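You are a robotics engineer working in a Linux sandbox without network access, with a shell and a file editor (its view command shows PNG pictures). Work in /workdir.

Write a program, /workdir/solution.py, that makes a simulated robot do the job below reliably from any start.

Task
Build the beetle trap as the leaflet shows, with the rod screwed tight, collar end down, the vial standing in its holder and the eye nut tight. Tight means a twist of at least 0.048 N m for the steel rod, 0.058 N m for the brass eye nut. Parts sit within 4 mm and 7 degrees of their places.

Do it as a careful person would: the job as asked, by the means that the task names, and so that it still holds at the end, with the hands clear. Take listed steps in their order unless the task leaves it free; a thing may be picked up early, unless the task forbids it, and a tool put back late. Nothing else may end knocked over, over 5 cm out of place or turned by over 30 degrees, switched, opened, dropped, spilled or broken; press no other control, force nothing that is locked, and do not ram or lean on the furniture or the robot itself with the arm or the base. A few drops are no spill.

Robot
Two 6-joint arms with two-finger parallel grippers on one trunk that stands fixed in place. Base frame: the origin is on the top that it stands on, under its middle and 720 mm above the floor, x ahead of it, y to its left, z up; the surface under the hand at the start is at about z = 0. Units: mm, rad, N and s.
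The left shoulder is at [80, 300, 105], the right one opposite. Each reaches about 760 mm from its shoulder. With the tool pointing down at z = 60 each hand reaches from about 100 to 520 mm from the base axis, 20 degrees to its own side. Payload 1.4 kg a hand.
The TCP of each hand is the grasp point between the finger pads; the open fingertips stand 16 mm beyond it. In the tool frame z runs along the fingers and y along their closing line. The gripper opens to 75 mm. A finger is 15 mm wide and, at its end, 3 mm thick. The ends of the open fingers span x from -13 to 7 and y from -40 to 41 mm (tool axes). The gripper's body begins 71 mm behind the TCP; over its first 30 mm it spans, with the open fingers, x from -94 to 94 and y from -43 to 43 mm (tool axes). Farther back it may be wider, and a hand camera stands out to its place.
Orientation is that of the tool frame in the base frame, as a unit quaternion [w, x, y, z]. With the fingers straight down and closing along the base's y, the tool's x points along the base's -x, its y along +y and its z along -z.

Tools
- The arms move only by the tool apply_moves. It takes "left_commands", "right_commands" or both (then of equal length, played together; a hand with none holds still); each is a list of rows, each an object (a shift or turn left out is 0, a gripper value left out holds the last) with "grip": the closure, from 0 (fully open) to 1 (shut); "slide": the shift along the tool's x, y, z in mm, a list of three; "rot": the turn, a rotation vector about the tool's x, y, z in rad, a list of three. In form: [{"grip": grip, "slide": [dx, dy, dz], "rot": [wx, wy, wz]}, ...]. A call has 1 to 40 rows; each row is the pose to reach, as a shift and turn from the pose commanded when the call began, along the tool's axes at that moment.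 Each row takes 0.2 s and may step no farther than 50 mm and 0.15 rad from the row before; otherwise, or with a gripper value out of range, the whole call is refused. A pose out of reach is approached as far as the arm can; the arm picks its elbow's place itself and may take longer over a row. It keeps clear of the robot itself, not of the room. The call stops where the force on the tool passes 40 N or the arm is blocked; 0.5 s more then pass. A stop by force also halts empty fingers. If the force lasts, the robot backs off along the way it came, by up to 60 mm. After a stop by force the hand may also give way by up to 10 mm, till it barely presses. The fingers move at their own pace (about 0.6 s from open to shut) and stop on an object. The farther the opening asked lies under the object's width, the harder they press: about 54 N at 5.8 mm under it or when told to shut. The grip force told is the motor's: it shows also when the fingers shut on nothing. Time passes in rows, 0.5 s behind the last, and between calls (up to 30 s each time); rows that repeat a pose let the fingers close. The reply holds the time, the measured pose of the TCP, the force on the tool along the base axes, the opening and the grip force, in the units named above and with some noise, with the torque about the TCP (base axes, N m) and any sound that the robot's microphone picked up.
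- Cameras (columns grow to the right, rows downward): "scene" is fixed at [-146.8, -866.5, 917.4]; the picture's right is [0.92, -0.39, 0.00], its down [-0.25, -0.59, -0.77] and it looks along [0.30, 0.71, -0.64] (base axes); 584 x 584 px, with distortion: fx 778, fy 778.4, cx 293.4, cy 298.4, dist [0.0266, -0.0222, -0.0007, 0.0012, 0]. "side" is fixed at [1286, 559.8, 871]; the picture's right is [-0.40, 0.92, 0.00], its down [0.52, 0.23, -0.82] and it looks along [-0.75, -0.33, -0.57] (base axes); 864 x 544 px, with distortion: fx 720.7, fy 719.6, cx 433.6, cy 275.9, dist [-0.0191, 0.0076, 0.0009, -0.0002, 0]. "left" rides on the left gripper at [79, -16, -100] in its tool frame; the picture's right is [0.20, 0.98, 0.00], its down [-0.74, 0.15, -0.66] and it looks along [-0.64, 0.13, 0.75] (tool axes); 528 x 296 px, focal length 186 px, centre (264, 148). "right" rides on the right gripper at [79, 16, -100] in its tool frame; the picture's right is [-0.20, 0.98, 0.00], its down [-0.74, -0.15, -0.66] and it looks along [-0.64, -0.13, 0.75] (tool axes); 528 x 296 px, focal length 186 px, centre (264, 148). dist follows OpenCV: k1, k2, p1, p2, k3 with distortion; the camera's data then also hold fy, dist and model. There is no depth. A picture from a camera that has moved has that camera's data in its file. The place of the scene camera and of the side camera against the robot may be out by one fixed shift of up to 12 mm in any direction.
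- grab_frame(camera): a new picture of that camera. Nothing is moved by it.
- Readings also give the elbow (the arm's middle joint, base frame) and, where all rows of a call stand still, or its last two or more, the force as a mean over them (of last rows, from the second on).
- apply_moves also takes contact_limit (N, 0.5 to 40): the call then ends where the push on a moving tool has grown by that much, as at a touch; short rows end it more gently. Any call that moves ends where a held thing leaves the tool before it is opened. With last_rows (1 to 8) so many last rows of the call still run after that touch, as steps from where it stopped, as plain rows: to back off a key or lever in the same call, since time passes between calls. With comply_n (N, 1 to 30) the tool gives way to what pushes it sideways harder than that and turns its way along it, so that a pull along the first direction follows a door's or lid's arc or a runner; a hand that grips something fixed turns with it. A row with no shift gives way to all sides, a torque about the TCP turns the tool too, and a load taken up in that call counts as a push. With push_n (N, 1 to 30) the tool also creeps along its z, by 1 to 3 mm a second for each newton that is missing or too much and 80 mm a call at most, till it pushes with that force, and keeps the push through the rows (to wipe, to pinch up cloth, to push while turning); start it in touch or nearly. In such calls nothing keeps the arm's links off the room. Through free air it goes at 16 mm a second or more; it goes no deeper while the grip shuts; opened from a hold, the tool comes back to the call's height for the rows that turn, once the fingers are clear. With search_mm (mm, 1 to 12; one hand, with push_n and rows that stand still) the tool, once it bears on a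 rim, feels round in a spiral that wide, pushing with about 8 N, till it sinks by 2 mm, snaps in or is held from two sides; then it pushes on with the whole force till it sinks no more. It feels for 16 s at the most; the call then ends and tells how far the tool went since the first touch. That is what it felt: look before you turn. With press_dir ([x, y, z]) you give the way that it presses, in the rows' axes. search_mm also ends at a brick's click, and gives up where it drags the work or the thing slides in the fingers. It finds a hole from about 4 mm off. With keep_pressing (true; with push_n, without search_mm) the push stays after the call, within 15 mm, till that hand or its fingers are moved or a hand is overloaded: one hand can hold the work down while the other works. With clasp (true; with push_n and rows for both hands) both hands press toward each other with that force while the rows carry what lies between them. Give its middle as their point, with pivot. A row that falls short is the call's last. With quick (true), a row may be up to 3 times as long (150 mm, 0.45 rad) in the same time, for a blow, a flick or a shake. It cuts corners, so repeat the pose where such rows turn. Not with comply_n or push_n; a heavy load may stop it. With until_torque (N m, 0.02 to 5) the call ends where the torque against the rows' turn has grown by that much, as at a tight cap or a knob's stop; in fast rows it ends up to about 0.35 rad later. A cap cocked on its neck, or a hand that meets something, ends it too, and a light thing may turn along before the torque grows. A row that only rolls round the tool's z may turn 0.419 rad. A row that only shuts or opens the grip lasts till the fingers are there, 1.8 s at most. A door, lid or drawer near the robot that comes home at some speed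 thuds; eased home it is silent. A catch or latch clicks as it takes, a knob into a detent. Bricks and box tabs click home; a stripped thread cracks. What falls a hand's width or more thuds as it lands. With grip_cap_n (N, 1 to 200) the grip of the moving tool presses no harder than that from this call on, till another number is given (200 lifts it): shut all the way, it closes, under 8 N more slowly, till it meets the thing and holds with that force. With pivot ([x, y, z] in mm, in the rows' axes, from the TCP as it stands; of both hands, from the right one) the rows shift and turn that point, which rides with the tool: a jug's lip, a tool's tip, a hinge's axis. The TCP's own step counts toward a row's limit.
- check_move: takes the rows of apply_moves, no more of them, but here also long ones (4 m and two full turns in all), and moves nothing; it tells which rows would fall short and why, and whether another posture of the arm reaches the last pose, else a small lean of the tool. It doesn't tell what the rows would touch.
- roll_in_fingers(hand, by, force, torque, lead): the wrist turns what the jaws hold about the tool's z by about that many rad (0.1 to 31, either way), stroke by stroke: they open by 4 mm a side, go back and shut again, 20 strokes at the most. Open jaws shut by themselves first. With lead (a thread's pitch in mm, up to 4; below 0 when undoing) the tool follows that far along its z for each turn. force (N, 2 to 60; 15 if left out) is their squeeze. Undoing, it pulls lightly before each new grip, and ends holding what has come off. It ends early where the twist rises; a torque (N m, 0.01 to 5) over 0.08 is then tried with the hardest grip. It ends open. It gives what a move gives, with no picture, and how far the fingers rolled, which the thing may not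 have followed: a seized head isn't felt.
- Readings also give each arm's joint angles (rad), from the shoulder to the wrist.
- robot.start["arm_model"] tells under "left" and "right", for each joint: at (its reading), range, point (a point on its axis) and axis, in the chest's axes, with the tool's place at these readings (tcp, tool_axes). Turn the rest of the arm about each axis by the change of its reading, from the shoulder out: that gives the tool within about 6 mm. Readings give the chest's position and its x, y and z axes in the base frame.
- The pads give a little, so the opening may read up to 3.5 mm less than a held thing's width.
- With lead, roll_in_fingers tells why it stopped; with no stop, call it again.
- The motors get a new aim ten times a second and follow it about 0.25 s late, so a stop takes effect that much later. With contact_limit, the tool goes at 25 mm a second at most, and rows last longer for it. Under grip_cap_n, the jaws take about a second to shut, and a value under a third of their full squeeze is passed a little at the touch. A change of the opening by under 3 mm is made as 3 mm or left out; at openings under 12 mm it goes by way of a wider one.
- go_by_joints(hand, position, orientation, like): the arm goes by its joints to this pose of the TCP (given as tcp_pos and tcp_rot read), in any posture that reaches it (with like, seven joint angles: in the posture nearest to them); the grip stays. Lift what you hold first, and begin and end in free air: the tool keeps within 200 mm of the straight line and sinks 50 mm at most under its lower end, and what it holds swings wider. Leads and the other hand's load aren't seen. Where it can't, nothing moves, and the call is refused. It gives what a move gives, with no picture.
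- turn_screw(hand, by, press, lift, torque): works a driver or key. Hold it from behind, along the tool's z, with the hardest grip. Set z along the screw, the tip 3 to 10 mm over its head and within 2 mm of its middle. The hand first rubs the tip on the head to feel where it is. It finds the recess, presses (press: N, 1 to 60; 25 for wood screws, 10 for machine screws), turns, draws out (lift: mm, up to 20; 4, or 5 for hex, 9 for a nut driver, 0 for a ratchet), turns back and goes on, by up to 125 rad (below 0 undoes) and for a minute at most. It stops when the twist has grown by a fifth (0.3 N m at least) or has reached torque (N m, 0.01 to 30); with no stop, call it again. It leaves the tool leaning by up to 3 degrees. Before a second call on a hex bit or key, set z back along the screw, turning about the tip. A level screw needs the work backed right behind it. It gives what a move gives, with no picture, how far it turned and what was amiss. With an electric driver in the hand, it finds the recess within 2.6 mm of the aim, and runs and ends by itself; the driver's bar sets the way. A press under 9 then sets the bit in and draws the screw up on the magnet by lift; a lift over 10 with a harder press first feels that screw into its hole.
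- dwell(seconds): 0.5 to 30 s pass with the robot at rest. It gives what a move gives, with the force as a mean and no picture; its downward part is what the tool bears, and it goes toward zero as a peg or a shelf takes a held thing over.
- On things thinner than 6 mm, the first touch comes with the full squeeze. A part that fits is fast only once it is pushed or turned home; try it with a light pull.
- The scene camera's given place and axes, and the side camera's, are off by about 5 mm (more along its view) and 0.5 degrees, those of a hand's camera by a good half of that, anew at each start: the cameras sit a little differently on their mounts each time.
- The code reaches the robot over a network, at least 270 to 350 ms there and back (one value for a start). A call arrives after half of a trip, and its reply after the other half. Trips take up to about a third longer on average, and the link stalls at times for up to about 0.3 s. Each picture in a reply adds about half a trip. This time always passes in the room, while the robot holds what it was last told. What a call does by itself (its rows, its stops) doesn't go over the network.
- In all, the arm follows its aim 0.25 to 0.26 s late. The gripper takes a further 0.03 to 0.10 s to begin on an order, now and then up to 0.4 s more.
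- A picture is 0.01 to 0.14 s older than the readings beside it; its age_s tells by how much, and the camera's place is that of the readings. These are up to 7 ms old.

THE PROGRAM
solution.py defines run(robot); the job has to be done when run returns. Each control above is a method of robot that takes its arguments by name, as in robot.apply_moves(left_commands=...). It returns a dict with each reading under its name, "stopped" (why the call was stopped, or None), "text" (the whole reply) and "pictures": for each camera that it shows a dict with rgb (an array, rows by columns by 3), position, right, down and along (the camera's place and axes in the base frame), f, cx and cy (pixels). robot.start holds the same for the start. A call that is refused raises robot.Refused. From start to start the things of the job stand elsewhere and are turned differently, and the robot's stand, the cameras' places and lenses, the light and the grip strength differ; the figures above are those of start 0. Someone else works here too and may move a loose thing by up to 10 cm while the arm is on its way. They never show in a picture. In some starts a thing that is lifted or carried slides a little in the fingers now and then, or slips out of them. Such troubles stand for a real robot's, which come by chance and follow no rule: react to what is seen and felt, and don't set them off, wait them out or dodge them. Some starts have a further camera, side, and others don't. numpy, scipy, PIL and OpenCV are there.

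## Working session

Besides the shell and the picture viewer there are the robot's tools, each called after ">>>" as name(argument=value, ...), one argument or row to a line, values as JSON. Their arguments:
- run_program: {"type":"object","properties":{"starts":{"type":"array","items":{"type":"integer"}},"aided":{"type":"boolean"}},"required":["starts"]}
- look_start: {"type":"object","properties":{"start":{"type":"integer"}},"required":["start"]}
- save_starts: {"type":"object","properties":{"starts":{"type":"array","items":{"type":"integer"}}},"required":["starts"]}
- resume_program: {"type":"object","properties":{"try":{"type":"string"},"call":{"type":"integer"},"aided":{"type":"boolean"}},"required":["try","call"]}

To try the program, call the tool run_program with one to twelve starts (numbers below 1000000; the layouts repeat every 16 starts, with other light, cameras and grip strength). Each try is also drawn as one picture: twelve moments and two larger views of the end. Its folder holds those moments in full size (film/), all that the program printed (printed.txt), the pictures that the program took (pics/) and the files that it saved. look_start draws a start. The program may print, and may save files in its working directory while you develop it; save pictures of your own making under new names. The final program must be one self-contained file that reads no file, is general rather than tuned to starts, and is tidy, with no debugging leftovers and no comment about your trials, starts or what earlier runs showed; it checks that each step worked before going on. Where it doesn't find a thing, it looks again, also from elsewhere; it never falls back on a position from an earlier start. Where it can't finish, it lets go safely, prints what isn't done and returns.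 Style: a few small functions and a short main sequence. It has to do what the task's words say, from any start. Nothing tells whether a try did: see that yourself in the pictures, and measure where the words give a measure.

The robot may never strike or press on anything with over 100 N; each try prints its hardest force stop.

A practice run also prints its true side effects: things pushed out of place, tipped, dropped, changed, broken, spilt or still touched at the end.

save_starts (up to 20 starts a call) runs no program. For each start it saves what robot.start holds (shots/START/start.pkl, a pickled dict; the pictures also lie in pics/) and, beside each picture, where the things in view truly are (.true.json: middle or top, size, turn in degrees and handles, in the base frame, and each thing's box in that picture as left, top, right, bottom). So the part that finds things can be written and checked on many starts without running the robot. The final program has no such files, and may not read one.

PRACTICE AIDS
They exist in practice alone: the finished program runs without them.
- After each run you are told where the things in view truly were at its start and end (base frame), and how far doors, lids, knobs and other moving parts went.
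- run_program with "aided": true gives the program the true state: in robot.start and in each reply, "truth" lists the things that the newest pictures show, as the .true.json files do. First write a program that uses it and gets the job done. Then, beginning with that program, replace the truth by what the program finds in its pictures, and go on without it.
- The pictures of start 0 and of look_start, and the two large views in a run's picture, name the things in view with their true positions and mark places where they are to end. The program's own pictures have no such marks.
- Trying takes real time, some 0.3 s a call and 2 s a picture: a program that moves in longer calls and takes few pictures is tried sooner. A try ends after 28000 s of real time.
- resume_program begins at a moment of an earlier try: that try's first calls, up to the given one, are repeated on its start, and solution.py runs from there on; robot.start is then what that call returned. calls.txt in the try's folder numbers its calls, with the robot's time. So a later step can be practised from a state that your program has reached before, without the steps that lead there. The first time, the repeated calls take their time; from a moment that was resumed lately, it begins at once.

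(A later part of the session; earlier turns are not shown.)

```bash
cd /workdir; cat src/60* src/65*
```

```text
# ---------------------------------------------------------------- finding things

CELL = 3
CELLS = np.pad(np.dstack(np.mgrid[0:690:CELL, -750:750:CELL]), [(0, 0), (0, 0), (0, 1)]) * 1.0
PATCHES = {  # the radius of the patch of a thing's colour, and the heights that it may be at
    BOARD: (110, 8), CUP: (45, 40), FUNNEL: (40, 32), STRAINER: (32, 4), HOLDER: (18, 11),
    SPACER: (9, 11), VIAL: (7, 9, 28), ROOF: (56, 6), NUT: (13, 12)}
LIKELY, SURE = 0.62, 0.78
LYING = {SPACER: [(90, 0)], VIAL: [(90, 0)],
         NUT: [(107, 0), (95, 33), (92, 68), (92, 112), (95, 147)]}


class Table:
    """The two arms, and what is known of the things on the table."""

    def __init__(self, robot):
        self.arms = left, right = Arm(robot, "left", self), Arm(robot, "right", self)
        left.other, right.other = right, left
        self.boards, self.parts, self.fixtures = [], [], TRUNK_BALLS
        self.trap, self.seats = None, {}

    def arms_by(self, place, reach=0):
        """The arms, beginning with the one that stands about so far from a place."""
        return sorted(self.arms, key=lambda arm: abs(norm((place - arm.foot) * FLAT) - reach))

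    @property
    def builder(self):
        """The arm that the trap stands best for."""
        return self.arms_by(at(self.trap.pose), 370)[0]

    def ground(self, points):
        """The height of the table or board under points."""
        height = np.zeros(points.shape[:-1])
        for board in self.boards:
            height[(abs(at(inv(board), points[..., :3])[..., :2]) < [156, 121]).all(-1)] = 8
        return height

    def vacant(self, place):
        """Tells whether no known thing stands at a place."""
        taken = [[*part.middle, part.shape.skin[:, 1].max() - 5] for part in self.parts]
        taken = np.array([*taken, *self.fixtures[self.fixtures[:, 2] < 40]])
        return (norm(taken[:, :2] - place[:2], axis=1) - taken[:, 3]).min() > 3

    def rested(self, shape, pose):
        skin = at(pose, shape.skin)
        return shifted(pose, (self.ground(skin) - skin[:, 2]).max() * Z)

    def sights(self, but=None):
        """What may stand in the way of a look."""
        return ([(part.shape, part.pose) for part in self.parts if part is not but]
                + [(RAIL, board) for board in self.boards])


def patches(table, shape, views):
    """The places where the pictures agree on a patch of a thing's colour, the clearest first."""
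    radius, *heights = PATCHES[shape]
    ground, contrasts = table.ground(CELLS)[..., None], []
    for colour, height in itertools.product(shape.colours, heights):
        points = CELLS + (ground + height) * Z
        votes, voters = np.zeros((2, *CELLS.shape[:2]))
        for view in views:
            pixels = view.pixels(points)
            weight = view.shows(pixels) * (1.2 - norm(points - at(view.pose), axis=2) / 500)
            seen = weight > 0
            votes[seen] += weight[seen] ** 2 * view.likeness(colour, pixels[seen])
            voters[seen] += weight[seen] ** 2
        near, wide = (cv2.GaussianBlur(votes / (voters + 0.1), (0, 0), k * radius / CELL)
                      for k in (0.5, 1.3))
        contrasts.append(near - wide)
    contrast = np.max(contrasts, 0)
    peaks = (contrast == ndimage.maximum_filter(contrast, 2 * radius // CELL + 1)) & (contrast > 0.08)
    return sorted(zip(contrast[peaks], CELLS[peaks]), key=lambda patch: -patch[0])


def attitudes(table, shape, place):
    """The ways in which a thing may rest at a place."""
    round_it = circle(shape.skin[:, 0].max(), 0, 3)[0]
    uphill = (table.ground(place + round_it) - 4) @ round_it
    tilts = [unit(np.cross(uphill, Z)) * k * DEG for k in (0, 8, 16)[:3 if norm(uphill) > 1 else 1]]
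    spins = range(0, 360, 30 if shape in (HOLDER, NUT) else 360)
    return ([turn(tilt) @ turn(Z * spin * DEG) for tilt in tilts for spin in spins]
            + [turn(Z * yaw * DEG) @ turn(X * tilt * DEG) @ turn(Z * spin * DEG)
               for tilt, spin in LYING.get(shape, ()) for yaw in range(0, 360, 24)])


def views_of(point, views, count):
    """The pictures that show a point best."""
    def size(view):
        shown = view.shows(view.pixels(point + lattice((X, 12, 12), (Y, 12, 12)))).mean()
        return shown ** 2 / norm(point - at(view.pose))
    return [view for view in sorted(views, key=size)[-count:] if size(view) > 0.001]


def merit(pair):
    return pair[1]


def best(pairs):
    return max(pairs, key=merit)


def right_way(table, pose):
    """A spacer's ends are alike: its top is the one that points up, or away from the nearer arm."""
    outward = unit(at(pose) - table.arms_by(at(pose))[0].foot) + Z
    flipped = swung(pose, pose[:3, 0] * np.pi, at(pose, SPACER.middle))
    return pose if pose[:3, 2] @ outward > 0 else flipped


def examine(table, shape, place, views, others):
    """The pose of a thing near a place that suits the pictures best, and how well it does."""
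    views = views_of(place + shape.middle[2] * Z, views, 4)
    reach = min(PATCHES[shape][0] + 9, 30)
    shifts, trials = lattice((X, reach, 1.5), (Y, reach, 1.5)), []
    for axes in attitudes(table, shape, place):
        pose = table.rested(shape, frame(place - axes @ shape.middle, axes))
        trials += [sweep(shape, shifted(pose, rise * Z), views, shifts) for rise in (-1.2, 1.2)]
    shifts, fits = lattice((X, 6, 1.2), (Y, 6, 1.2), (Z, 8, 1.6)), []
    for pose, _ in sorted(trials, key=merit)[-6:]:
        pose = sweep(shape, pose, views, shifts, others)[0]
        pose, score = fit(shape, pose, views, [3, 3, 2, 0.1, 0.1, 0.2], others)
        fits.append((pose, score + min(coloured(shape, pose, views, others), 0.6) / 2))
        examine.last = getattr(examine, 'last', {}); examine.last[fits[-1][1]] = np.array([score, coloured(shape, pose, views, others)])  #D
    pose, score = best(fits)
    return right_way(table, pose) if shape is SPACER else pose, score


def find(table, shape, views, count=1):
    """The likeliest poses of things of a kind that aren't known yet."""
    found = []
    for _, place in patches(table, shape, views):
        if table.vacant(place):
            pose, score = examine(table, shape, place, views, table.sights())
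            middle = at(pose, shape.middle)
            if table.vacant(middle) and all(norm(middle - at(p, shape.middle)) > 18 for p, _ in found):
                note('  cand', shape.name, place[:2], len(found), examine.last[score], 'off', off(shape, pose))  #D
                found.append((pose, score))
        if len(found) > count + 5 or sum(score > SURE for _, score in found) == count:
            break
    return [pose for pose, score in sorted(found, key=merit)[:-count - 1:-1] if score > LIKELY]


def trace(shape, pose, views, reach):
    """Fits a wide thing that stands level near a pose."""
    views = sorted(views, key=lambda view: norm(at(view.pose) - at(pose, shape.middle)))[:12]
    pose = sweep(shape, pose, views, lattice((X, reach, 3), (Y, reach, 3)))[0]
    return fit(shape, pose, views, [3, 3, 0.3, 0.002, 0.002, 0.03])


def map_furniture(table, views):
    """Enters the two boards and the leaflet that stands between their far ends."""
    for _, place in patches(table, BOARD, views):
        if len(table.boards) < 2 and not table.ground(place):
            board, score = trace(BOARD, frame(place), views, 120)
            note('board', at(board), turn_of(board) / DEG, score)  #D
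            if score > 0.45:
                table.boards.append(board)
    if len(table.boards) < 2:
        raise Trouble("the boards are not to be seen")
    between = np.mean([at(board, 155 * X) for board in table.boards], 0)
    leaflet = trace(LEAFLET, frame(between), views, 60)[0] @ LEAFLET.solids[0].pose
    note('leaflet', at(leaflet))  #D
    sheet = beads(*[([12, -194, z, 14], [12, 194, z, 14], 20) for z in range(10, 300, 22)],
                  *[([1, y, 0, 2], [1, y, 304, 2], 30) for y in (-208, 208)])
    rails = [carried(board, beads(([152, -118, 25, 6], [152, 118, 25, 6], 30)))
             for board in table.boards]
    edge = between[1] - 690
    bound = beads(*[([0, edge, z, 50], [600, edge, z, 50], 13) for z in range(50, 500, 50)])
    table.fixtures = np.concatenate([table.fixtures, carried(leaflet, sheet), bound, *rails])


def find_rod(views, near, reach, yaws):
    """The lying rod: first its line, then where its ends are and which has the collar."""
    views, trials = views_of(near, views, 8), []
    for yaw in yaws:
        pose = frame(near * FLAT + 15 * Z, aim(yaw, 90 * DEG)) @ frame(-ROD.middle)
        shifts = lattice((pose[:3, 2], reach, 50), (pose[:3, 1], reach, 1.2), (Z, 12, 3))
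        trials.append(sweep(ROD, pose, views, shifts))
    pose, score = fit(ROD, best(trials)[0], views, [2, 2, 2, 0.03, 0.03, 0.03])
    shifts = lattice((pose[:3, 2], reach + 20, 1))
    pose = best(sweep(ROD_ENDS, swung(pose, Z * flip, at(pose, ROD.middle))
                      @ frame(ORIGIN, turn(Z * spin * DEG)), views, shifts)
                for flip in (0, np.pi) for spin in (0, 15, 30, 45))[0]
    pose, ends = fit(ROD_ENDS, pose, views, np.r_[1.5, 1.5, 1, 0.005 + 0.2 * pose[:3, 2] ** 2])
    return pose, score + ends
# ---------------------------------------------------------------- looking round

SURVEY = [  # the left hand's bearing, reach, height, yaw, pitch, roll and opening
    (0, 270, 150, 0, 10, 0, 75), (0, 270, 150, 0, 10, -65, 75), (0, 240, 150, 0, 10, -118, 0),
    (-10, 350, 140, -10, 15, -45, 0), (-10, 350, 140, -10, 15, 50, 0),
    (-40, 280, 150, -40, 10, 115, 0), (-45, 280, 150, -45, 10, 60, 0),
    (-60, 230, 150, -60, 10, 0, 0), (-55, 240, 150, -55, 10, -70, 75),
    (-40, 400, 110, -40, 32, 0, 75), (-45, 360, 270, -45, 42, 0, 75),
    (-40, 380, 240, -85, 60, 0, 40), (-25, 400, 230, 10, 60, 0, 40), (0, 280, 230, 0, 32, 0, 75)]
KIT = {FUNNEL: 3, ROOF: 1, STRAINER: 1, CUP: 1, HOLDER: 1, SPACER: 3, VIAL: 1, NUT: 1}
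STATIONS = lattice((X, 200, 200), (Y, 600, 200)) + 330 * X


def tour(arm):
    """Pictures of the table from poses that move every joint."""
    arm.correct(*np.zeros((3, 6)))
    for azimuth, reach, height, yaw, pitch, roll, opening in SURVEY:
        azimuth, yaw, roll = np.array([azimuth, yaw, roll]) * arm.side * DEG
        pose = frame(arm.foot + reach * heading(azimuth) + height * Z, aim(yaw, pitch * DEG, roll))
        arm.get_in_step()
        arm.play(arm.glide(arm.wanted, posture(arm.base, pose)), opening)
        yield arm.look()


def survey(table):
    """Calibrates the arms and enters what stands on the table."""
    table.boards, table.parts, table.fixtures = [], [], TRUNK_BALLS
    views = [view for arm in table.arms[::-1] for view in tour(arm)]
    calibrate(table.arms, views)
    map_furniture(table, views)
    for shape, count in KIT.items():
        table.parts += [Part(shape, pose) for pose in find(table, shape, views, count)]
    near = at(max(table.boards, key=lambda board: board[1, 3]), -60 * Y)
    table.parts.append(Part(ROD, find_rod(views, near, 100, np.arange(-12, 13, 2) * DEG)[0]))
    note('SURVEYED', *[(p.shape.name, off(p.shape, p.pose)) for p in table.parts])  #D
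    table.trap = locate(table, CUP)
    table.trap.pose = table.rested(CUP, frame(table.trap.middle))


def close_ups(table, target, size, *angles):
    """Pictures of a ball round a point, by the handiest arm that gets them."""
    for arm in sorted(table.arms_by(target, 350), key=lambda arm: bool(arm.load)):
        park(arm.other)
        views = glimpses(arm, target, 100 + 1.4 * size, size, *angles)
        if views:
            return views
    return []


def inspect(table, part):
    """Measures a part's pose from close by. Tells whether it is there."""
    shape, middle = part.shape, part.middle
    size = min(norm(shape.skin - shape.middle, axis=1).max(), 70)
    views = close_ups(table, middle, size, (-0.5, 0.8), (0.5, 0.95))
    if shape is ROD:
        pose, score = find_rod(views, middle, 12, bearing(part.pose[:, 2]) + np.arange(-4, 5) * DEG)
    else:
        pose, score = examine(table, shape, middle * FLAT, views, table.sights(part))
    note('inspect', shape.name, [v.arm.name for v in views], round(score, 2), getattr(examine, 'last', {}).get(score), 'off', off(shape, pose)); keep('inspect', v=views, items=[(shape, pose)])  #D
    if score > LIKELY:
        part.pose = pose
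    return score > LIKELY


def candidates(table, shape):
    """Parts that may be of a kind: the one on record, then what a look round the table shows."""
    known = [part for part in table.parts if part.shape is shape][:1]
    near = known[0].middle * FLAT if known else STATIONS.mean(0)
    yield from known
    for place in [near, *sorted(STATIONS, key=lambda station: norm(station - near))]:
        views = close_ups(table, place, 80, (-0.4, 0.9), (0.4, 1.0))
        note('searching', shape.name, place, len(views)); keep('search', v=views)  #D
        if views and shape is ROD:
            pose, score = find_rod(views, place, 110, np.arange(0, 180, 2) * DEG)
            poses = [pose] if score > LIKELY else []
        else:
            poses = find(table, shape, views, 2) if views else []
        for pose in poses:
            table.parts.insert(0, Part(shape, pose))
            yield table.parts[0]


def locate(table, shape):
    """A part of a kind, just seen from close by."""
    for part in candidates(table, shape):
        if inspect(table, part):
            return part
        table.parts.remove(part)
    raise Trouble(f"the {shape.name} is nowhere to be seen")


def find_trap(table):
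    """Looks where the trap stands now, in case that it has been moved."""
    trap = table.trap
    views = close_ups(table, at(trap.pose, 60 * Z), 100, (-0.4, 0.7), (0.4, 0.8))
    pose, score = trace(trap.shape, table.rested(CUP, trap.pose), views, 111)
    note('find_trap', len(views), round(score, 2), at(pose) - at(trap.pose), 'off', off(CUP, pose)); keep('trap', v=views, items=[(trap.shape, pose)])  #D
    if score < 0.4:
        raise Trouble("the trap is not to be seen")
    trap.pose = table.rested(CUP, frame(at(pose), trap.pose))
```

```bash
cd /workdir; cat src/70* src/80*
```

```text
# ---------------------------------------------------------------- taking and putting down

PINCH = np.array([-1.0, 0, 8])
GRIPS = {  # where along its axis a part is pinched, its width there, and the hand's best pitch
    ROD: (135, 7, 75), STRAINER: (14.5, 17, 40), SPACER: (15.5, 19, 40), FUNNEL: (26, 16, 45),
    HOLDER: (31, 16, 45), VIAL: (27, 15, 45), ROOF: (20.5, 23, 45), NUT: (10, 24, 60)}
SPARE, HOVER = 16, 42


def pinching(point, axes):
    return frame(point - axes[:3, :3] @ PINCH, axes)


def fingers(arm):
    return [(FINGER, arm.pose @ frame(sign * Y * (arm.opening / 2 + 2.5))) for sign in (1, -1)]


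def stretch(arm, pose, lift):
    """How hard it is on the arm's joints to come down to a pose."""
    postures = [posture(arm.base, shifted(pose, height * Z)) for height in (0, lift)]
    return sum(300 * short(arm.leeway(q), 0.04) + abs(q[4:]).sum() / 4 for q in postures)


def crowding(room, pose):
    """How much the arm lacks room at a pose; 10 is a touch."""
    balls = arm_balls(room.arm, posture(room.arm.base, pose), room.opening)[:-5]
    return 10 * short((room.gaps(balls) / np.clip(balls[:, 3] - 1, 2, 12)).min(), 1)


def grasps(table, part, pitches, skews):
    """Poses of the hand that pinch a part from above, each with what speaks against it."""
    height, width, best_pitch = GRIPS[part.shape]
    tips = [[x, sign * (width + SPARE) / 2, z] for x, z in ((5, 16.5), (-6, 15)) for sign in (1, -1)]
    for pitch, skew, spin in itertools.product(pitches, skews, range(0, 360, 15)):
        axes = turn(Z * (bearing(part.pose[2]) + spin * DEG)) @ turn(X * skew * DEG)
        pose = part.pose @ pinching(height * Z, axes @ aim(0, pitch * DEG))
        if pose[2, 2] < -0.5 and abs(pose[2, 1]) < 0.35:
            lift = short((at(pose, tips)[:, 2] - table.ground(at(pose, tips))).min(), 2)
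            yield shifted(pose, lift * Z), (np.log1p(abs(pitch - best_pitch) / 10) + (lift / 3) ** 2
                                            + 3 * abs(pose[2, 1]) + abs(skew) / 12)


def handiest(arm, hold, ends):
    """The easiest pose of the hand that brings a part to one of some poses, and its cost."""
    poses = [(end @ inv(hold), cost) for end, cost in ends]
    return min(((pose, cost + stretch(arm, pose, 20)) for pose, cost in poses), key=merit)


def plan(arm, part, ends, limit, *angles):
    """The grasps from which the arm can bring a part to one of some poses, the easiest first."""
    height, width, _ = GRIPS[part.shape]
    room, plans = Room(arm, [part], width + SPARE), []
    room.balls = np.r_[room.balls, part.balls[norm(part.shape.balls[:, :3] - height * Z, axis=1) > 36]]
    for grasp, cost in grasps(arm.table, part, *angles):
        cost += stretch(arm, grasp, HOVER)
        cost += crowding(room, grasp) if cost < limit else 0
        if cost < limit:
            end, more = handiest(arm, inv(grasp) @ part.pose, ends)
            plans.append((grasp, cost + more + (crowding(room, end) if more < limit else 0)))
    return sorted((pair for pair in plans if pair[1] < limit), key=merit)


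def choose(table, part, ends, limit, pitches, skews=(0,)):
    """The arm and the grasp for bringing a part to one of some poses, or None."""
    plans = [((arm, grasp), cost) for arm in table.arms
             for grasp, cost in plan(arm, part, ends, limit, pitches, skews)]
    for (arm, grasp), cost in sorted(plans, key=merit)[:25]:
        if arm.allows([posture(arm.base, shifted(grasp, height * Z)) for height in (HOVER, -4)]):
            note('chosen', part.shape.name, arm.name, round(cost, 1), 'pitch', round(np.arctan2(-(inv(grasp) @ part.pose)[0, 2], -(inv(grasp) @ part.pose)[2, 2]) / DEG), 'q', (posture(arm.base, grasp) / DEG).round())  #D
            return arm, grasp
    return None


def take(arm, grasp, part):
    """Picks a part up, after a last look at it."""
    height, width, _ = GRIPS[part.shape]
    arm.grip(width + SPARE)
    travel(arm, shifted(grasp, HOVER * Z))
    view, others = arm.look(), arm.table.sights(part)
    pose, score = spot(view, part.shape, part.pose, others)
    note('last look', at(pose, height * Z) - at(part.pose, height * Z), np.array([score, coloured(part.shape, pose, [view], others)]), 'off', off(part.shape, pose)); keep('take', v=[view], items=[(part.shape, pose)])  #D
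    if score < 0.3 or coloured(part.shape, pose, [view], others) < 0.2:
        raise Trouble(f"the {part.shape.name} has been moved")
    grasp, part.pose = shifted(grasp, at(pose, height * Z) - at(part.pose, height * Z)), pose
    arm.settle(shifted(grasp, 16 * Z), PINCH, 2)
    arm.settle(grasp, PINCH, 1.2)
    arm.grip(0, 40 if part.shape is ROD else 22)
    note('gripped', arm.opening)  #D
    if abs(arm.opening - width) > 4:
        raise Trouble(f"the fingers missed the {part.shape.name}")
    arm.load, arm.hold = part, inv(arm.pose) @ part.pose
    arm.hold[1, 3] -= at(arm.hold, height * Z)[1]
    arm.move(shifted(grasp, HOVER * Z), 10)
    arm.lead[:] = 0


def withdraw(arm):
    """Draws the open hand back, or else up, from what it has let go of."""
    arm.lead[:] = 0
    for way in (-arm.goal[:3, 2], Z):
        poses = list(itertools.takewhile(lambda pose: arm.solve(pose) is not None,
                                         line(arm.goal, shifted(arm.goal, 70 * way), 12)))
        if poses and arm.follow(poses) and len(poses) > 4:
            return


def release(arm):
    if arm.load:
        arm.let_go()
    arm.grip(arm.opening + SPARE)
    withdraw(arm)


def facing(foot, place, shape, axes=np.eye(3)):
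    """Poses of a part at a place, the cheaper the more its socket or foot end faces an arm."""
    lying = axes[2, 2] < 0.7
    axes = turn(-Z * bearing(axes[:, 2])) @ axes if lying else turn(Z * np.pi)
    return [(frame(place, turn(Z * (bearing(place - foot) + spin)) @ axes),
             4 * spin ** 2 * (lying or shape is HOLDER)) for spin in np.arange(-180, 180, 15) * DEG]


def resting_places(table, part):
    """For free, level places near the arm that suits the trap: the poses for a part to rest in."""
    foot = table.builder.foot
    places = CELLS[50:170:8, ::8].reshape(-1, 3)
    size = norm((part.shape.skin - part.shape.middle), axis=1).max() + 8
    others = np.concatenate([table.fixtures] + [o.balls for o in table.parts if o is not part])
    room = apart(np.c_[places, np.full(len(places), size)], others * [1, 1, 0, 1])
    level = np.ptp(table.ground(places[:, None] + circle(size, 0, 5)[0]), axis=1) == 0
    costs = (abs(norm(places - foot, axis=1) - 340) + norm(places - part.middle, axis=1) / 2
             - 3 * room.clip(0, 60) + np.where(level & (room > 15), 0, np.inf))
    while costs.min() < 400:
        place = places[costs.argmin()]
        costs[norm(places - place, axis=1) < 50] = np.inf
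        yield [(table.rested(part.shape, pose @ frame(-part.shape.middle)), cost / 3)
               for pose, cost in facing(foot, place, part.shape, part.pose[:3, :3])]


def put_down(arm, ends):
    pose = handiest(arm, arm.hold, ends)[0]
    travel(arm, shifted(pose, 20 * Z))
    arm.settle(shifted(pose, 4 * Z), PINCH, 2)
    arm.move(shifted(pose, -2 * Z), 2)
    release(arm)


def bring_closer(table, part):
    """Sets a part down where it is easier to take."""
    for ends in resting_places(table, part):
        choice = choose(table, part, ends, 12, range(-150, 151, 10), range(-30, 31, 15))
        if choice:
            note('relay to', at(ends[0][0]))  #D
            take(*choice, part)
            put_down(choice[0], ends)
            return
    raise Trouble(f"no hand gets at the {part.shape.name}")


def fetch(table, shape, mouth):
    """Gets a part in hand so that it can be stood upright at a point of the trap.

    Returns the arm, and the yaw that its fingers should head along there.
    """
    ends = facing(table.builder.foot, at(table.trap.pose, mouth), shape)
    for _ in range(4):
        for arm in table.arms:
            if arm.load:
                return arm, bearing(handiest(arm, arm.hold, ends)[0][:, 1]) - np.pi / 2
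        part = locate(table, shape)
        for arm in table.arms:
            park(arm)
        choice = choose(table, part, ends, 6.5, range(70 if shape is ROD else 25, 111, 5))
        if choice:
            take(*choice, part)
        else:
            bring_closer(table, part)
    raise Trouble(f"the {shape.name} can't be brought to the trap")
# ---------------------------------------------------------------- putting together

BOSS, ROD_END = 20 * Z, 257.3 * Z
SOCKET_DEPTH = 11.5


def upright(hold, place, yaw):
    """The hand's pose that stands a held part upright at a place, the fingers heading along yaw."""
    return frame(place, turn(Z * (yaw + np.pi / 2 - bearing(hold[1])))) @ inv(hold)


def over(arm, yaw, point):
    return upright(arm.hold, at(arm.table.trap.pose, point), yaw)


def reconcile(shape, pose, seen, views, weights):
    """A thing's pose between those that single pictures show. The pictures are shifted to agree."""
    ways = [at(other) - at(pose) for other in seen]
    sights = [unit(at(pose, shape.middle) - at(view.pose)) for view in views]
    across = [np.eye(3) - np.outer(sight, sight) for sight in sights]
    weighted = np.array(across) * np.reshape(weights, (-1, 1, 1))
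    shift = np.linalg.solve(sum(weighted) + np.eye(3), sum(map(np.dot, weighted, ways)))
    for view, flatten, way in zip(views, across, ways):
        view.shift(flatten @ (shift - way))
    return shifted(pose, shift)


def gauge(arm, views, mouth, extent):
    """Measures how the held part stands to the trap. Tells by how much that was misjudged."""
    keep('gauge0', v=views, table=arm.table, arm=arm.name, mouth=mouth, extent=extent)  #D
    if len(views) < 2:
        raise Trouble("the other hand gets no view of the work")
    trap, shape, held = arm.table.trap, arm.load.shape, arm.pose @ arm.hold
    before, others = at(trap.pose) - at(held), [(trap.shape, trap.pose), *fingers(arm)]
    tilt, spins = (DEG, range(0, 60, 15)) if shape is ROD else (4 * DEG, [0])
    trials = []
    for k, pose in itertools.product(range(-3, 4), spun(held, spins)):
        pose = swung(pose, arm.pose[:3, 1] * k * tilt, at(arm.pose, PINCH))
        seen, scores = zip(*[scan(view, shape, pose, others, 8) for view in views])
        trials.append(((pose, seen), sum(scores) - 0.02 * abs(k)))
    pose = reconcile(shape, *best(trials)[0], views, [30 if view.arm is arm else 1 for view in views])
    pose, score = fit(shape, pose, views, [1, 1, 1, tilt, tilt, 0.15], others)
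    arm.hold, others = inv(arm.pose) @ pose, [(shape, pose), *fingers(arm)]
    detail, shifts = trap.shape.around(mouth, extent), lattice((X, 12, 0.8), (Y, 12, 0.8), (Z, 4, 1))
    seen = sweep(detail, trap.pose, views, shifts, others, -(shifts ** 2) @ [5e-4, 5e-4, 3e-3])[0]
    seen, sure = fit(detail, seen, views, [2, 2, 1.5, 1e-4, 1e-4, 1e-4], others, FINE)
    note('  gauge', shape.name, np.array([score, sure]), 'part', gap(held, pose) / [1, 1, 1, DEG, DEG, DEG], 'trap', at(seen) - at(trap.pose), 'off', off(shape, pose), off(CUP, seen)); keep('gauge', v=views, items=[(shape, pose), (detail, seen)], others=others[1:])  #D
    if min(score, sure) < 0.4:
        raise Trouble(f"the {shape.name} is not to be seen over the trap")
    trap.pose = seen
    return norm((at(seen) - at(pose) - before) * [1, 1, 0.3])


def watch(arm, mouth, yaw, first):
    """Two pictures, from two sides, of the gap between a held part and the trap."""
    target = at(arm.table.trap.pose, mouth)
    if arm.load.shape is ROD:
        return glimpses(arm.other, target + 10 * Z, 130, 22, (-0.7, 0.7), (0.7, 0.7))
    if not first:
        return [arm.look(), arm.other.look()]
    side = wrapped(yaw + arm.side * 70 * DEG - bearing(target - arm.other.foot))
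    return glimpses(arm.other, target, 130, 30, (side, 0.1)) + [arm.look()]


def sinks(arm, yaw, mouth, depth):
    """Slides the held part to and fro on a rim, pressing lightly. Tells whether it has gone in."""
    def offset():
        return at(inv(arm.table.trap.pose) @ arm.pose @ arm.hold) - mouth

    shift, lags = -7 * Z, []
    for k in range(1, 13):
        arm.move(over(arm, yaw, mouth + shift), 1.5)
        note('  feel', k - 1, shift, offset())  #D
        lags.append(shift - offset())
        if offset()[2] < -min(3.3, 0.6 * depth):
            arm.move(over(arm, yaw, mouth + offset() * FLAT - max(depth, 9) * Z), 2, push=0.5)
            note('  sunk', offset())  #D
        if offset()[2] < -0.6 * depth:
            return True
        shift = (np.mean(lags, 0) * FLAT + 1.7 * np.sqrt(k - 1) * heading(2.4 * k)
                 + (np.clip(offset()[2], -3, 1) - 7) * Z)
    return False


def insert(arm, yaw, mouth, extent, depth):
    """Lines the held part up over a point of the trap and lowers it in by a depth."""
    travel(arm, over(arm, yaw, mouth + (55 if arm.load.shape is ROD else 20) * Z))
    for attempt in range(4):
        for look, height in enumerate((12, 5, 5, 5)[min(attempt, 1):]):
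            arm.settle(over(arm, yaw, mouth + height * Z), at(arm.hold), 2, 3)
            views = watch(arm, mouth, yaw, attempt + look == 0)
            if gauge(arm, views, mouth, extent) < 2 and height < 12:
                break
        arm.settle(over(arm, yaw, mouth + 2.5 * Z), at(arm.hold), 1, 3)
        if sinks(arm, yaw, mouth, depth):
            return
        arm.follow([over(arm, yaw, mouth + height * Z) for height in (0, 6, 9)])
    raise Trouble(f"the {arm.load.shape.name} doesn't go on")


def lower(arm, yaw, seat):
    """Takes a threaded part down the rod to its seat, or as far as the hand can go along."""
    trap = arm.table.trap
    park(arm.other)
    room, poses = Room(arm), [upright(arm.hold, at(arm.pose @ arm.hold), yaw)]
    start = at(inv(trap.pose) @ arm.pose @ arm.hold)[2] - seat[2]
    for height in np.arange(0, start, 4)[::-1]:
        pose = over(arm, yaw, seat + height * Z)
        joints = arm.solve(pose, 0.02)
        if joints is None:
            break
        balls = arm_balls(arm, joints, arm.opening)[:-5]
        if room.gaps(balls[balls[:, 3] > 15]).min() < 6:
            break
        poses.append(pose)
    arm.follow(poses[1:] or poses)
    note('lowered', at(inv(trap.pose) @ arm.pose @ arm.hold) - seat, arm.force)  #D


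def standing(table, shape, seat):
    """How a part stands at its seat, in the trap's frame, or None where none is seen there."""
    trap, detail, level = table.trap, table.trap.shape.around(seat, 75), seat[2] * Z
    swings = range(-40, 41, 5) if shape is VIAL else [0]  # the holder is free to turn on the rod
    spins = {HOLDER: range(0, 360, 6), NUT: range(0, 180, 10), ROD: range(0, 60, 10)}.get(shape, [0])
    shifts = lattice((Z, 10, 0.6), (X, 1, 1), (Y, 1, 1)) + 5 * Z
    shape = shape.around(ORIGIN, 40) if shape is ROD else shape
    for side in (0, 0.7, -0.7):
        for view in close_ups(table, at(trap.pose, seat + 12 * Z), 40,
                              (side, 0.8 if seat[2] < 50 else 0.45)):
            seen, sure = best(spot(view, detail, pose, [(shape, pose @ frame(seat))], 12)
                              for pose in spun(trap.pose, swings))
            others = [(trap.shape, seen)]
            pose = best(sweep(shape, pose, [view], shifts, others)
                        for pose in spun(seen @ frame(seat), spins))[0]
            pose, score = fit(shape, pose, [view], [0.5, 0.5, 2, 0.02, 0.02, 0.1], others)
            note('standing', shape.name, at(inv(seen) @ pose) - seat, np.array([sure, score, coloured(shape, pose, [view], others)]), 'off', off(shape, pose)); keep('standing', v=[view], items=[(shape, pose), (detail, seen)], trap=trap, seat=seat)  #D
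            if sure > 0.35 and score + coloured(shape, pose, [view], others) / 2 > 0.55:
                place = view.on_level(view.pixels(at(seen, level)), at(trap.pose, level)[2])
                trap.pose = frame(place - level, turn(Z * bearing(seen[:, 0])))
                return frame(seat, turn(Z * bearing((inv(seen) @ pose)[:, 0])))
    return None


def seated(table, shape, seat):
    """Checks on a part that has left the hand at the trap. Once seen there, it is a piece of it."""
    trap = table.trap
    trap.pose = table.rested(CUP, trap.pose)
    for part in table.parts:
        if part.shape is shape and norm((at(part.pose) - at(trap.pose, seat)) * FLAT) < 25:
            part.pose = frame(at(trap.pose, seat), part.pose)
            pose = standing(table, shape, seat)
            if pose is not None:
                table.parts.remove(part)
                table.seats[shape], trap.shape = pose, trap.shape.joined(shape, pose)
            return pose is not None
    return False


def mount(table, method, shape, level=None):
    """Puts a part in its seat, unless it has slipped into it already."""
    seat = level * Z if level else at(table.seats[HOLDER] @ SOCKET)
    if not seated(table, shape, seat):
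        release(method(table, shape, seat))
        if not seated(table, shape, seat):
            raise Trouble(f"the {shape.name} is not to be seen in its place")


def stack(table, shape, seat):
    arm, yaw = fetch(table, shape, ROD_END)
    insert(arm, yaw, ROD_END, 42, 14)
    succeeds(lower, arm, yaw, seat)
    return arm


def stand(table, shape, seat):
    arm, yaw = fetch(table, shape, seat + SOCKET_DEPTH * Z)
    insert(arm, yaw, seat + SOCKET_DEPTH * Z, 24, SOCKET_DEPTH)
    return arm


def start_thread(table, screw, _):
    """Sets the rod in the cup's boss, or the nut on the rod, and turns it a little."""
    mouth, extent, depth = (BOSS, 60, 6.6) if screw is ROD else (ROD_END, 42, 5)
    arm, yaw = fetch(table, screw, mouth)
    insert(arm, yaw + 0.3, mouth, extent, depth)
    poses = [upright(arm.hold, at(arm.pose @ arm.hold), yaw + k / 10) for k in range(3, -7, -1)]
    succeeds(arm.follow, [pose for pose in poses if arm.solve(pose) is not None])
    return arm
```

```bash
cd /workdir; cat src/85* src/90* dev/hook.py mk dev/dv.py an lg
```

```text
# ---------------------------------------------------------------- screwing

HALF_STROKE = 48 * DEG


@dataclass
class Screw:
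    """Where and how a threaded part is gripped, and how its turning has gone so far."""
    name: str
    height: float
    width: float
    pitch: float
    squeeze: float
    turns_left: float
    tight_twist: float
    twists: tuple = ()

    def grasp(self, place, yaw):
        return frame(place + self.height * Z, aim(yaw, self.pitch)) @ frame(-4 * Z)

    def is_tight(self):
        if self.turns_left > 0.4:
            return False
        rise = np.mean(self.twists[-4:]) - np.median(self.twists)
        return np.isinf(rise) or (self.turns_left < 0 and rise > self.tight_twist)


def stroke(arm, screw, yaws, home):
    """Turns the open hand back round the trap, grips, turns forward and opens.

    The last strokes press the trap down, so that it resists. The twist counts as endless where a
    tight thread forces the hand aside.
    """
    trap, push = arm.table.trap, 5 if screw.turns_left < 0.6 else 0
    poses = [screw.grasp(at(trap.pose), yaw) for yaw in yaws]
    arm.follow(line(arm.goal, poses[-1])[:-1] + poses[::-1])
    arm.settle(poses[0], within=1.5, tries=2)
    arm.grip(0, screw.squeeze)
    if abs(arm.opening - screw.width) > 4:
        raise Trouble(f"the fingers missed the {screw.name}")
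    pinch = at(inv(arm.pose) @ trap.pose, screw.height * Z) * [1, 0, 1]
    poses = list(map(screw.grasp, np.linspace(at(trap.pose), home, len(yaws)), yaws))
    for stage in np.array_split(poses, 3 if push else 1):
        arm.follow(stage, push)
        forced = push and norm((at(arm.pose) - at(stage[-1])) * FLAT) > 8
        screw.twists += (np.inf if forced else arm.twist,)
        screw.turns_left -= np.ptp(yaws) * len(stage) / len(poses) / (2 * np.pi)
        note('  stroke', round(screw.turns_left, 2), arm.opening, push, (at(arm.pose) - at(stage[-1])).round(1), arm.force, arm.twist); push and spy(arm.table)  #D
        if forced or screw.is_tight():
            break
    if push:
        arm.follow(stage[-1:])
    trap.pose = shifted(trap.pose, (at(arm.pose, pinch) - at(trap.pose)) * FLAT)
    arm.grip(screw.width + 2 * SPARE)


def tighten(table, screw):
    arm, home = table.builder, at(table.trap.pose)
    ahead = bearing(home - arm.foot)
    yaws = [yaw for yaw in ahead + np.linspace(HALF_STROKE, -HALF_STROKE, 15)
            if arm.solve(screw.grasp(home, yaw), 0.06) is not None]
    park(arm.other)
    arm.grip(screw.width + 2 * SPARE)
    travel(arm, screw.grasp(home, ahead) @ frame(-55 * Z))
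    arm.move(screw.grasp(home, ahead), 12)
    while not screw.is_tight() and screw.turns_left > -2:
        stroke(arm, screw, yaws, home)
    note('tightened', screw.name, round(screw.turns_left, 2), np.median(screw.twists), np.array(screw.twists[-9:]))  #D
    withdraw(arm)
    find_trap(table)
    if not screw.is_tight():
        print(f"The {screw.name} was not felt to come tight.")
# ---------------------------------------------------------------- the job


def steps():
    """The leaflet's steps. The number behind a part is the height of its seat."""
    return [("find the parts", survey),
            ("stand the rod in the cup", mount, start_thread, ROD, 9.3),
            ("screw the rod tight", tighten, Screw("rod", 125, 7, 72 * DEG, 200, 3.1, 0.05)),
            ("put on the strainer", mount, stack, STRAINER, 25.3),
            ("put on the first spacer", mount, stack, SPACER, 40.5),
            ("put on the first funnel", mount, stack, FUNNEL, 56.5),
            ("put on the second spacer", mount, stack, SPACER, 88.5),
            ("put on the second funnel", mount, stack, FUNNEL, 104.5),
            ("put on the third spacer", mount, stack, SPACER, 136.5),
            ("put on the third funnel", mount, stack, FUNNEL, 152.5),
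            ("put on the holder", mount, stack, HOLDER, 184.5),
            ("stand the vial in the holder", mount, stand, VIAL),
            ("put on the roof", mount, stack, ROOF, 222.5),
            ("set the eye nut on the rod", mount, start_thread, NUT, 244.5),
            ("screw the eye nut tight", tighten, Screw("eye nut", 256, 24, 60 * DEG, 22, 6.75, 0.11))]


def back_off(arm):
    arm.lead[:] = 0
    if Room(arm).clearance(arm.joints) < 10:
        if arm.load:
            arm.move(shifted(arm.goal, 25 * Z), 5)
        else:
            release(arm)


def stand_clear(table):
    """Both hands go up out of the way, the empty one first."""
    for arm in sorted(table.arms, key=lambda arm: bool(arm.load)):
        succeeds(back_off, arm)
        succeeds(park, arm)


def put_back(table):
    """A part that is still held goes back to where it was taken."""
    for arm in table.arms:
        if arm.load:
            succeeds(put_down, arm, [(arm.load.pose, 0)])
            stand_clear(table)


def carry_out(table, step, *arguments):
    """Tries a step till it has worked. After every other failure it starts from a new grip."""
    for attempt in range(8):
        if succeeds(step, table, *arguments):
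            return True
        spy(table, 1)  #D
        if attempt >= PATIENCE: raise SystemError  #D
        stand_clear(table)
        if attempt % 2:
            put_back(table)
        if table.trap:
            succeeds(find_trap, table)
    return False


def run(robot):
    table, todo = Table(robot), steps()
    table, todo = restore(robot, table, todo); checkpoint(table, todo)  #D
    while todo and carry_out(table, *todo[0][1:]):
        todo.pop(0)
        checkpoint(table, todo)  #D
    stand_clear(table)
    for name, *_ in todo:
        print(f"Not done: {name}.")


# ---- development wrapper
import pickle as _pk, time as _tm, traceback as _tb, io as _io
np.set_printoptions(precision=2, suppress=True, linewidth=200)
_out = open('out.txt', 'w') if __name__ not in ('offline', 'dv') else None
_LOG, _KEEP, _TRUTH, STEPS = [], [], {}, steps()
_NAMED = {k: v for k, v in list(globals().items()) if isinstance(v, Shape)}
_CLASSES = {c.__name__: c for c in (Shape, Lathe, Torus, Prism, Part, Table, Arm, View)}
def note(*a): print(f'[{len(_LOG)}]', *a, file=_out, flush=True)
class _P(_pk.Pickler):
    def persistent_id(s, o):
        if isinstance(o, Shape): return next((k for k, v in _NAMED.items() if v is o), None)
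        if isinstance(o, type) and o in _CLASSES.values(): return o.__name__
        if isinstance(o, _Proxy): return 'robot'
def _dumps(o): f = _io.BytesIO(); _P(f).dump(o); return f.getvalue()
def _loads(b, robot=None):
    class U(_pk.Unpickler):
        def persistent_load(s, k): return robot if k == 'robot' else {**_NAMED, **_CLASSES}[k]
    return U(_io.BytesIO(b)).load()
def _slim(v):
    w = View.__new__(View); w.__dict__.update({k: x for k, x in v.__dict__.items() if k in ('rgb', 'pose', 'tool', 'joints', 'opening', 'side', 'focal', 'centre')}); return w
def keep(tag, **k):
    if 'v' in k: k['v'] = [_slim(v) for v in k['v']]
    _KEEP.append((len(_LOG), tag, _dumps(dict(k, truth=dict(_TRUTH)))))
def _learn(d):
    T = d.get('truth') or []
    for n in {t['name'] for t in T}: _TRUTH[n] = [t for t in T if t['name'] == n]
def truth(name): return [t for n, T in _TRUTH.items() if n.endswith(name) for t in T]
def tshow(name): return [(t['centre'], t.get('yaw'), t.get('tilt')) for t in truth(name)]
def off(shape, pose):
    m = at(pose, shape.middle); T = truth(shape.name)
    if not T: return '-'
    t = min(T, key=lambda t: norm(m - t['centre']))
    return ','.join(f'{x:.1f}' for x in m - t['centre']) + f' t{norm(lean(pose[:3, 2])) / DEG:.0f}/{t["tilt"]}'
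def spy(table, every=0):
    if _TRUTH and (SPY or every):
        old = [t['centre'] for T in _TRUTH.values() for t in T]
        table.arms[0].robot.grab_frame(camera='scene')
        note('   spy', *[tshow(k) for k in (('cup', 'rod', 'nut') if not every else ('cup',))], *[(t['name'][-8:], t['centre'], t.get('tilt')) for T in _TRUTH.values() for t in T if every and min(norm(np.subtract(old, t['centre']), axis=1)) > 3])
def _save(robot): _pk.dump((robot.start, _LOG, _KEEP), open('log.pkl', 'wb'))
def checkpoint(table, todo):
    note('=====', len(STEPS) - len(todo), todo and todo[0][0], 't', table.arms[0].reply['t'], 'cpu', round(_tm.process_time()), _tm.strftime('%H:%M'))
    _KEEP.append((len(_LOG), 'checkpoint', _dumps(dict(table=table, left=len(todo)))))
    if len(STEPS) - len(todo) == STOP: raise SystemError('stop')
def restore(robot, table, todo):
    for n, tag, b in robot._keeps[::-1]:
        if tag == 'checkpoint' and n <= len(robot._old):
            c = _loads(b, robot); _LOG.extend(robot._old[:n])
            for _, _, d in _LOG: _learn(d)
            return c['table'], todo[-c['left']:]
    return table, todo
class _Proxy:
    def __init__(s, r):
        s._r = r; s.start = r.start; s.Refused = r.Refused; s._old = s._keeps = []
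        if REPLAY:
            s.start, s._old, s._keeps = _pk.load(open(f'/workdir/runs/{REPLAY[0]}/log.pkl', 'rb')); s._old = s._old[:REPLAY[1]]
        _learn(s.start)
    def _call(s, n, k):
        if len(_LOG) >= len(s._old): return getattr(s._r, n)(**k)
        m, _, d = s._old[len(_LOG)]
        assert m == n, ('replay differs', len(_LOG), m, n)
        if 'refused' in d: raise s.Refused(d['refused'])
        return d
    def __getattr__(s, n):
        def f(**k):
            try: d = s._call(n, k)
            except s.Refused as e:
                _LOG.append((n, k, {'refused': str(e)})); note('REFUSED', n, e); raise
            _LOG.append((n, k, d)); _learn(d)
            ex = {a: b for a, b in d.items() if b and not a.startswith(('left_', 'right_', 'chest', 'left joints', 'right joints')) and a not in ('text', 't', 'truth', 'pictures', 'taken') and 'mean' not in a}
            if ex and n != 'check_move': note('  reply', n, d.get('t'), ex)
            return d
        return f
_run = run
def run(robot):
    t0 = _tm.time(); c0 = _tm.process_time()
    robot = _Proxy(robot)
    try: _run(robot)
    except SystemError: pass
    except Exception: note(_tb.format_exc()); raise
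    finally:
        note('real', round(_tm.time() - t0), 'cpu', round(_tm.process_time() - c0)); _save(robot)
#!/bin/bash
# [STOP=n] [SPY=1] mk [experiment.py] [try call]
cd /workdir
{ for f in src/*.py; do cat $f; echo; echo; done; [ -n "$1" ] && [ "$1" != - ] && cat dev/$1; echo; if [ -n "$2" ]; then echo "REPLAY=('$2',$3)"; else echo REPLAY=None; fi; echo "STOP=${STOP:-99};SPY=${SPY:-0};PATIENCE=${PAT:-9}"; cat dev/hook.py; } > solution.py
python3 -m py_compile solution.py
"""dev helpers: load sources offline, load logs"""
import glob,pickle,time,sys,os

def source(upto='99'):
    return ''.join(open(f).read()+'\n\n' for f in sorted(glob.glob('/workdir/src/*.py')) if os.path.basename(f)[:2]<=upto)
import numpy as np, cv2
np.set_printoptions(precision=2,suppress=True,linewidth=200)
for _f in sorted(glob.glob('/workdir/src/*.py')): exec(compile(open(_f).read(),_f,'exec'),globals())
REPLAY=None;STOP=99;SPY=0;PATIENCE=9
exec(compile(open('/workdir/dev/hook.py').read(),'/workdir/dev/hook.py','exec'),globals())
learn=_learn;loads=_loads;TRUTH=_TRUTH
def note(*a): print(*a)
def keep(*a,**k): pass
def load(run): return pickle.load(open(glob.glob(f'/workdir/runs/{run}/log.pkl')[0],'rb'))
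def sheet(ims,cols,fn='/workdir/pics/a.png',labels=None,scale=1):
    if scale!=1: ims=[cv2.resize(np.ascontiguousarray(i),None,fx=scale,fy=scale,interpolation=cv2.INTER_AREA if scale<1 else cv2.INTER_CUBIC) for i in ims]
    h=max(i.shape[0] for i in ims);w=max(i.shape[1] for i in ims)
    W=np.zeros(((len(ims)+cols-1)//cols*h,cols*w,3),np.uint8)
    for k,i in enumerate(ims):
        i=np.ascontiguousarray(i).copy()
        if i.ndim==2:i=np.dstack([i]*3)
        if labels: cv2.putText(i,str(labels[k]),(3,14),0,.45,(0,0,0),3);cv2.putText(i,str(labels[k]),(3,14),0,.45,(255,255,0),1)
        W[k//cols*h:k//cols*h+i.shape[0],k%cols*w:k%cols*w+i.shape[1]]=i
    cv2.imwrite(fn,W[...,::-1])
def crop(im,uv,r,size=320):
    s=size/(2*r);M=np.array([[s,0,size/2-s*uv[0]],[0,s,size/2-s*uv[1]]])
    return cv2.warpAffine(im,M,(size,size),flags=cv2.INTER_CUBIC)
class Fake:
    class Refused(Exception): pass
    def __init__(s,start): s.start=start
def survey_of(run,n=None):
    start,L,K=load(run);arms=[Arm(Fake(start),h) for h in('left','right')];V=[]
    for i,(name,k,d) in enumerate(L):
        if name=='grab_frame' and k['camera'] in('left','right'):
            v=View(d['pictures'][k['camera']],arms[k['camera']=='right']);v.truth=d.get('truth');v.call=i;V.append(v)
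            if len(V)==n:break
        elif 'left_tcp_pos' in d:
            for a in arms:a.read(d)
    return arms,V
KINDS={k.name:k for k in (CUP,ROD,STRAINER,SPACER,FUNNEL,HOLDER,VIAL,ROOF,NUT)}
def tkind(t): return next((k for n,k in KINDS.items() if t['name'].endswith(n)),None)
def tpose(t):
    R=turn(Z*DEG*t['yaw'])@turn(X*DEG*t['tilt']*(-1 if tkind(t) is ROD else 1));return frame(np.array(t['centre'])-R@tkind(t).middle,R)
def draw(v,items,size=300,others=(),r=None,m=None,flip=True):
    uv=np.concatenate([v.pixels(sketch(k,p,v,others)[0]) for k,p in items])
    if not len(uv): return np.zeros((size,size,3),'u1')
    if m is None: m=(uv.max(0)+uv.min(0))/2
    r=r or np.ptp(uv,axis=0).max()/2+6;im=crop(v.rgb,m,r,size)
    im=(255*(im/255.)**.7).astype('u1')
    for q in (uv-m)*size/2/r+size/2: cv2.circle(im,(int(q[0]*8),int(q[1]*8)),7,(0,255,255),-1,cv2.LINE_AA,3)
    return im[::-1,::-1] if flip else im
def calibrated(run,n=28,fresh=False):
    arms,V=survey_of(run,n);fn=f'/tmp/cal_{run}.pkl'
    if fresh or not os.path.exists(fn):
        P=calibrate(arms,V);pickle.dump((P,[(a.offsets,a.mount,a.foot) for a in arms],[(v.tool,v.pose) for v in V],calibrate.state),open(fn,'wb'))
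    P,A,W,calibrate.state=pickle.load(open(fn,'rb'))
    for a,x in zip(arms,A):a.offsets,a.mount,a.foot=x
    for a,x in zip(V,W):a.tool,a.pose=x;a.__dict__.pop('clear',None)
    return arms,V,P
def thaw(o):
    if isinstance(o,dict):
        if '__view__' in o: v=View.__new__(View);v.__dict__.update(o['__view__']);return v
        return {k:thaw(v) for k,v in o.items()}
    if isinstance(o,list): return [thaw(v) for v in o]
    return o
def keeps(run,tags=None,first=0,last=99999): return [(n,t,loads(k) if isinstance(k,bytes) else thaw(k)) for n,t,k in load(run)[2] if (tags is None or t in tags.split(',')) and first<=n<=last]
def dims(make,a,groups,blurs=(2,1.5,1,1,.7,.7),pri=1.):
    """groups: list of [pose, views, doubt, others]; fits the dimensions a of make(a)"""
    from scipy.spatial import cKDTree
    a=np.array(a,float);a0=a.copy()
    for blur in blurs:
        S=make(a);H=np.eye(len(a))/pri**2;g=H@(a0-a);alt=[make(a+e*.1) for e in np.eye(len(a))]
        for G in groups:
            pose,V,doubt,oth=G;G[0]=pose=fit(S,pose,V,doubt,(blur,blur),oth)[0];A=[];B=[];D=[]
            for v in V:
                P,T,_=sketch(S,pose,v,oth)
                if not len(P):continue
                d,w,J=v.edges(P,T,blur);w=np.sqrt(w)[:,None];col=[];eye=at(inv(pose),at(v.pose))
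                for s in [S]+alt:
                    Q,U=s.lines(eye,.3);Q=at(pose,Q);U=unit(U@pose[:3,:3].T);i=cKDTree(Q).query(P)[1];e=Q[i]-P;col.append(((e-U[i]*(e*U[i]).sum(1)[:,None])*J).sum(1))
                A.append((np.array(col[1:])-col[0]).T/.1*w);B.append(np.c_[J,np.cross(P-at(pose,S.middle),J)]*w);D.append(d*w[:,0])
            A,B,D=map(np.concatenate,(A,B,D));K=A.T@B@inv(B.T@B+np.diag(np.array(doubt,float)**-2*.1));H=H+A.T@A-K@B.T@A;g=g+A.T@D-K@B.T@D
        a=a+np.linalg.solve(H,g)
    return a
ALL={k.name:k for k in globals().values() if isinstance(k,Shape)}
def shown(run,tags,first=0,last=9999,size=240,cols=6,r=None,both=False,only=None):
    I=[];lab=[]
    for n,t,k in keeps(run,tags,first,last):
        it=k['items'];oth=it+list(k.get('others',[]))
        if only and n not in only: continue
        for v in k['v']:
            sh,p=it[0];rod=sh is ROD and t=='gauge'
            m=v.pixels(at(p,sh.middle*(not rod)));rr=r or (45 if rod or sh.extent<999 else min(np.ptp(v.pixels(at(p,sh.skin)),axis=0).max()/2+22,200))
            if both:I+=[(255*(crop(v.rgb,m,rr,size)/255.)**.7).astype('u1')[::-1,::-1]];lab+=['']
            I+=[draw(v,it,size,oth,rr,m)];lab+=[f'{n} {t}']
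    sheet(I,min(cols,len(I)),labels=lab)
def layout(s):
    import json
    T={}
    for f in sorted(glob.glob(f'/workdir/shots/{s}/pics/*.true.json')):
        j=json.load(open(f));j=j if isinstance(j,list) else next(v for v in j.values() if isinstance(v,list))
        for t in j:T[t['name'],tuple(t['centre'])]=t
    return list(T.values())
#!/usr/bin/env python3
"""an RUN : anomalies of all starts of a run"""
import sys,re,glob
def nums(s): return [float(x) for x in re.findall(r'-?\d+\.?\d*',s)]
for f in sorted(glob.glob(f'/workdir/runs/{sys.argv[1]}/out.txt'),key=lambda f:nums(f)):
    print('##',f.split('/')[3]);feels=[];step=0;ng=0;last=''
    for l in open(f):
        l=re.sub(r' +',' ',l.strip()).replace('[ ','[').replace(' ]',']');m=re.match(r'\[(\d+)\] (\S+)',l)
        if not m: print(l[:150]);continue
        k=m[2];B=[nums(b) for b in re.findall(r'\[([^\[\]]*)\]',l)[1:]];show=False
        if k=='=====': step=int(l.split()[2]);ng=0;last=l
        elif k=='gauge': ng+=1;show=min(B[0])<.52 or max(map(abs,B[1][:3]))>3 or max(map(abs,B[1][3:5]))>5 or max(map(abs,B[2]))>5 or ng>3
        elif k=='feel':
            n=int(l.split()[2])
            if n==0:feels.append(0)
            feels[-1]=n
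        elif k=='standing': show=B[1][0]<.42 or B[1][1]<.55 or abs(B[0][2]-5*('rod' in l or 'nut' in l))>3
        elif k=='inspect': show=float(re.search(r'\] (-?[\d.]+) ',l[8:])[1])<.8
        elif k=='last': show=max(map(abs,B[0]))>4 or B[1][0]<.42 or B[1][1]<.3
        elif k=='reply': show=('thud' not in l or step>7) and "{'stops so" not in l;l=l[:130]
        elif k=='find_trap': show=float(l.split()[3])<.5 or max(map(abs,B[0]))>6
        elif k=='spy': show=prev=='TROUBLE' and len(l)>60
        elif k in('TROUBLE','REFUSED','searching','!'): show=True;l=re.sub(r"', \d+\)|\('|Trouble",'',l)
        elif k=='real': print('feels',''.join(map(str,feels)),last[:60],l)
        prev=k
        if show: print(f' {step}',re.sub(r'(\d)\.(?=[ \]])',r'\1',l.replace('hand out of reach, approached as far as the arm can','short').replace('reply apply_moves',''))[:190])
#!/bin/bash
# lg run [extra exclusions]
grep -v "cand\|\] board\|route\|vantage\|settled\|leaflet\|SURVEYED${2:+\\|$2}" /workdir/runs/$1/out.txt | sed 's/  */ /g;s/\.0\b//g;s/\[ /[/g;s/ \]/]/g' | cut -c1-${W:-170}
```

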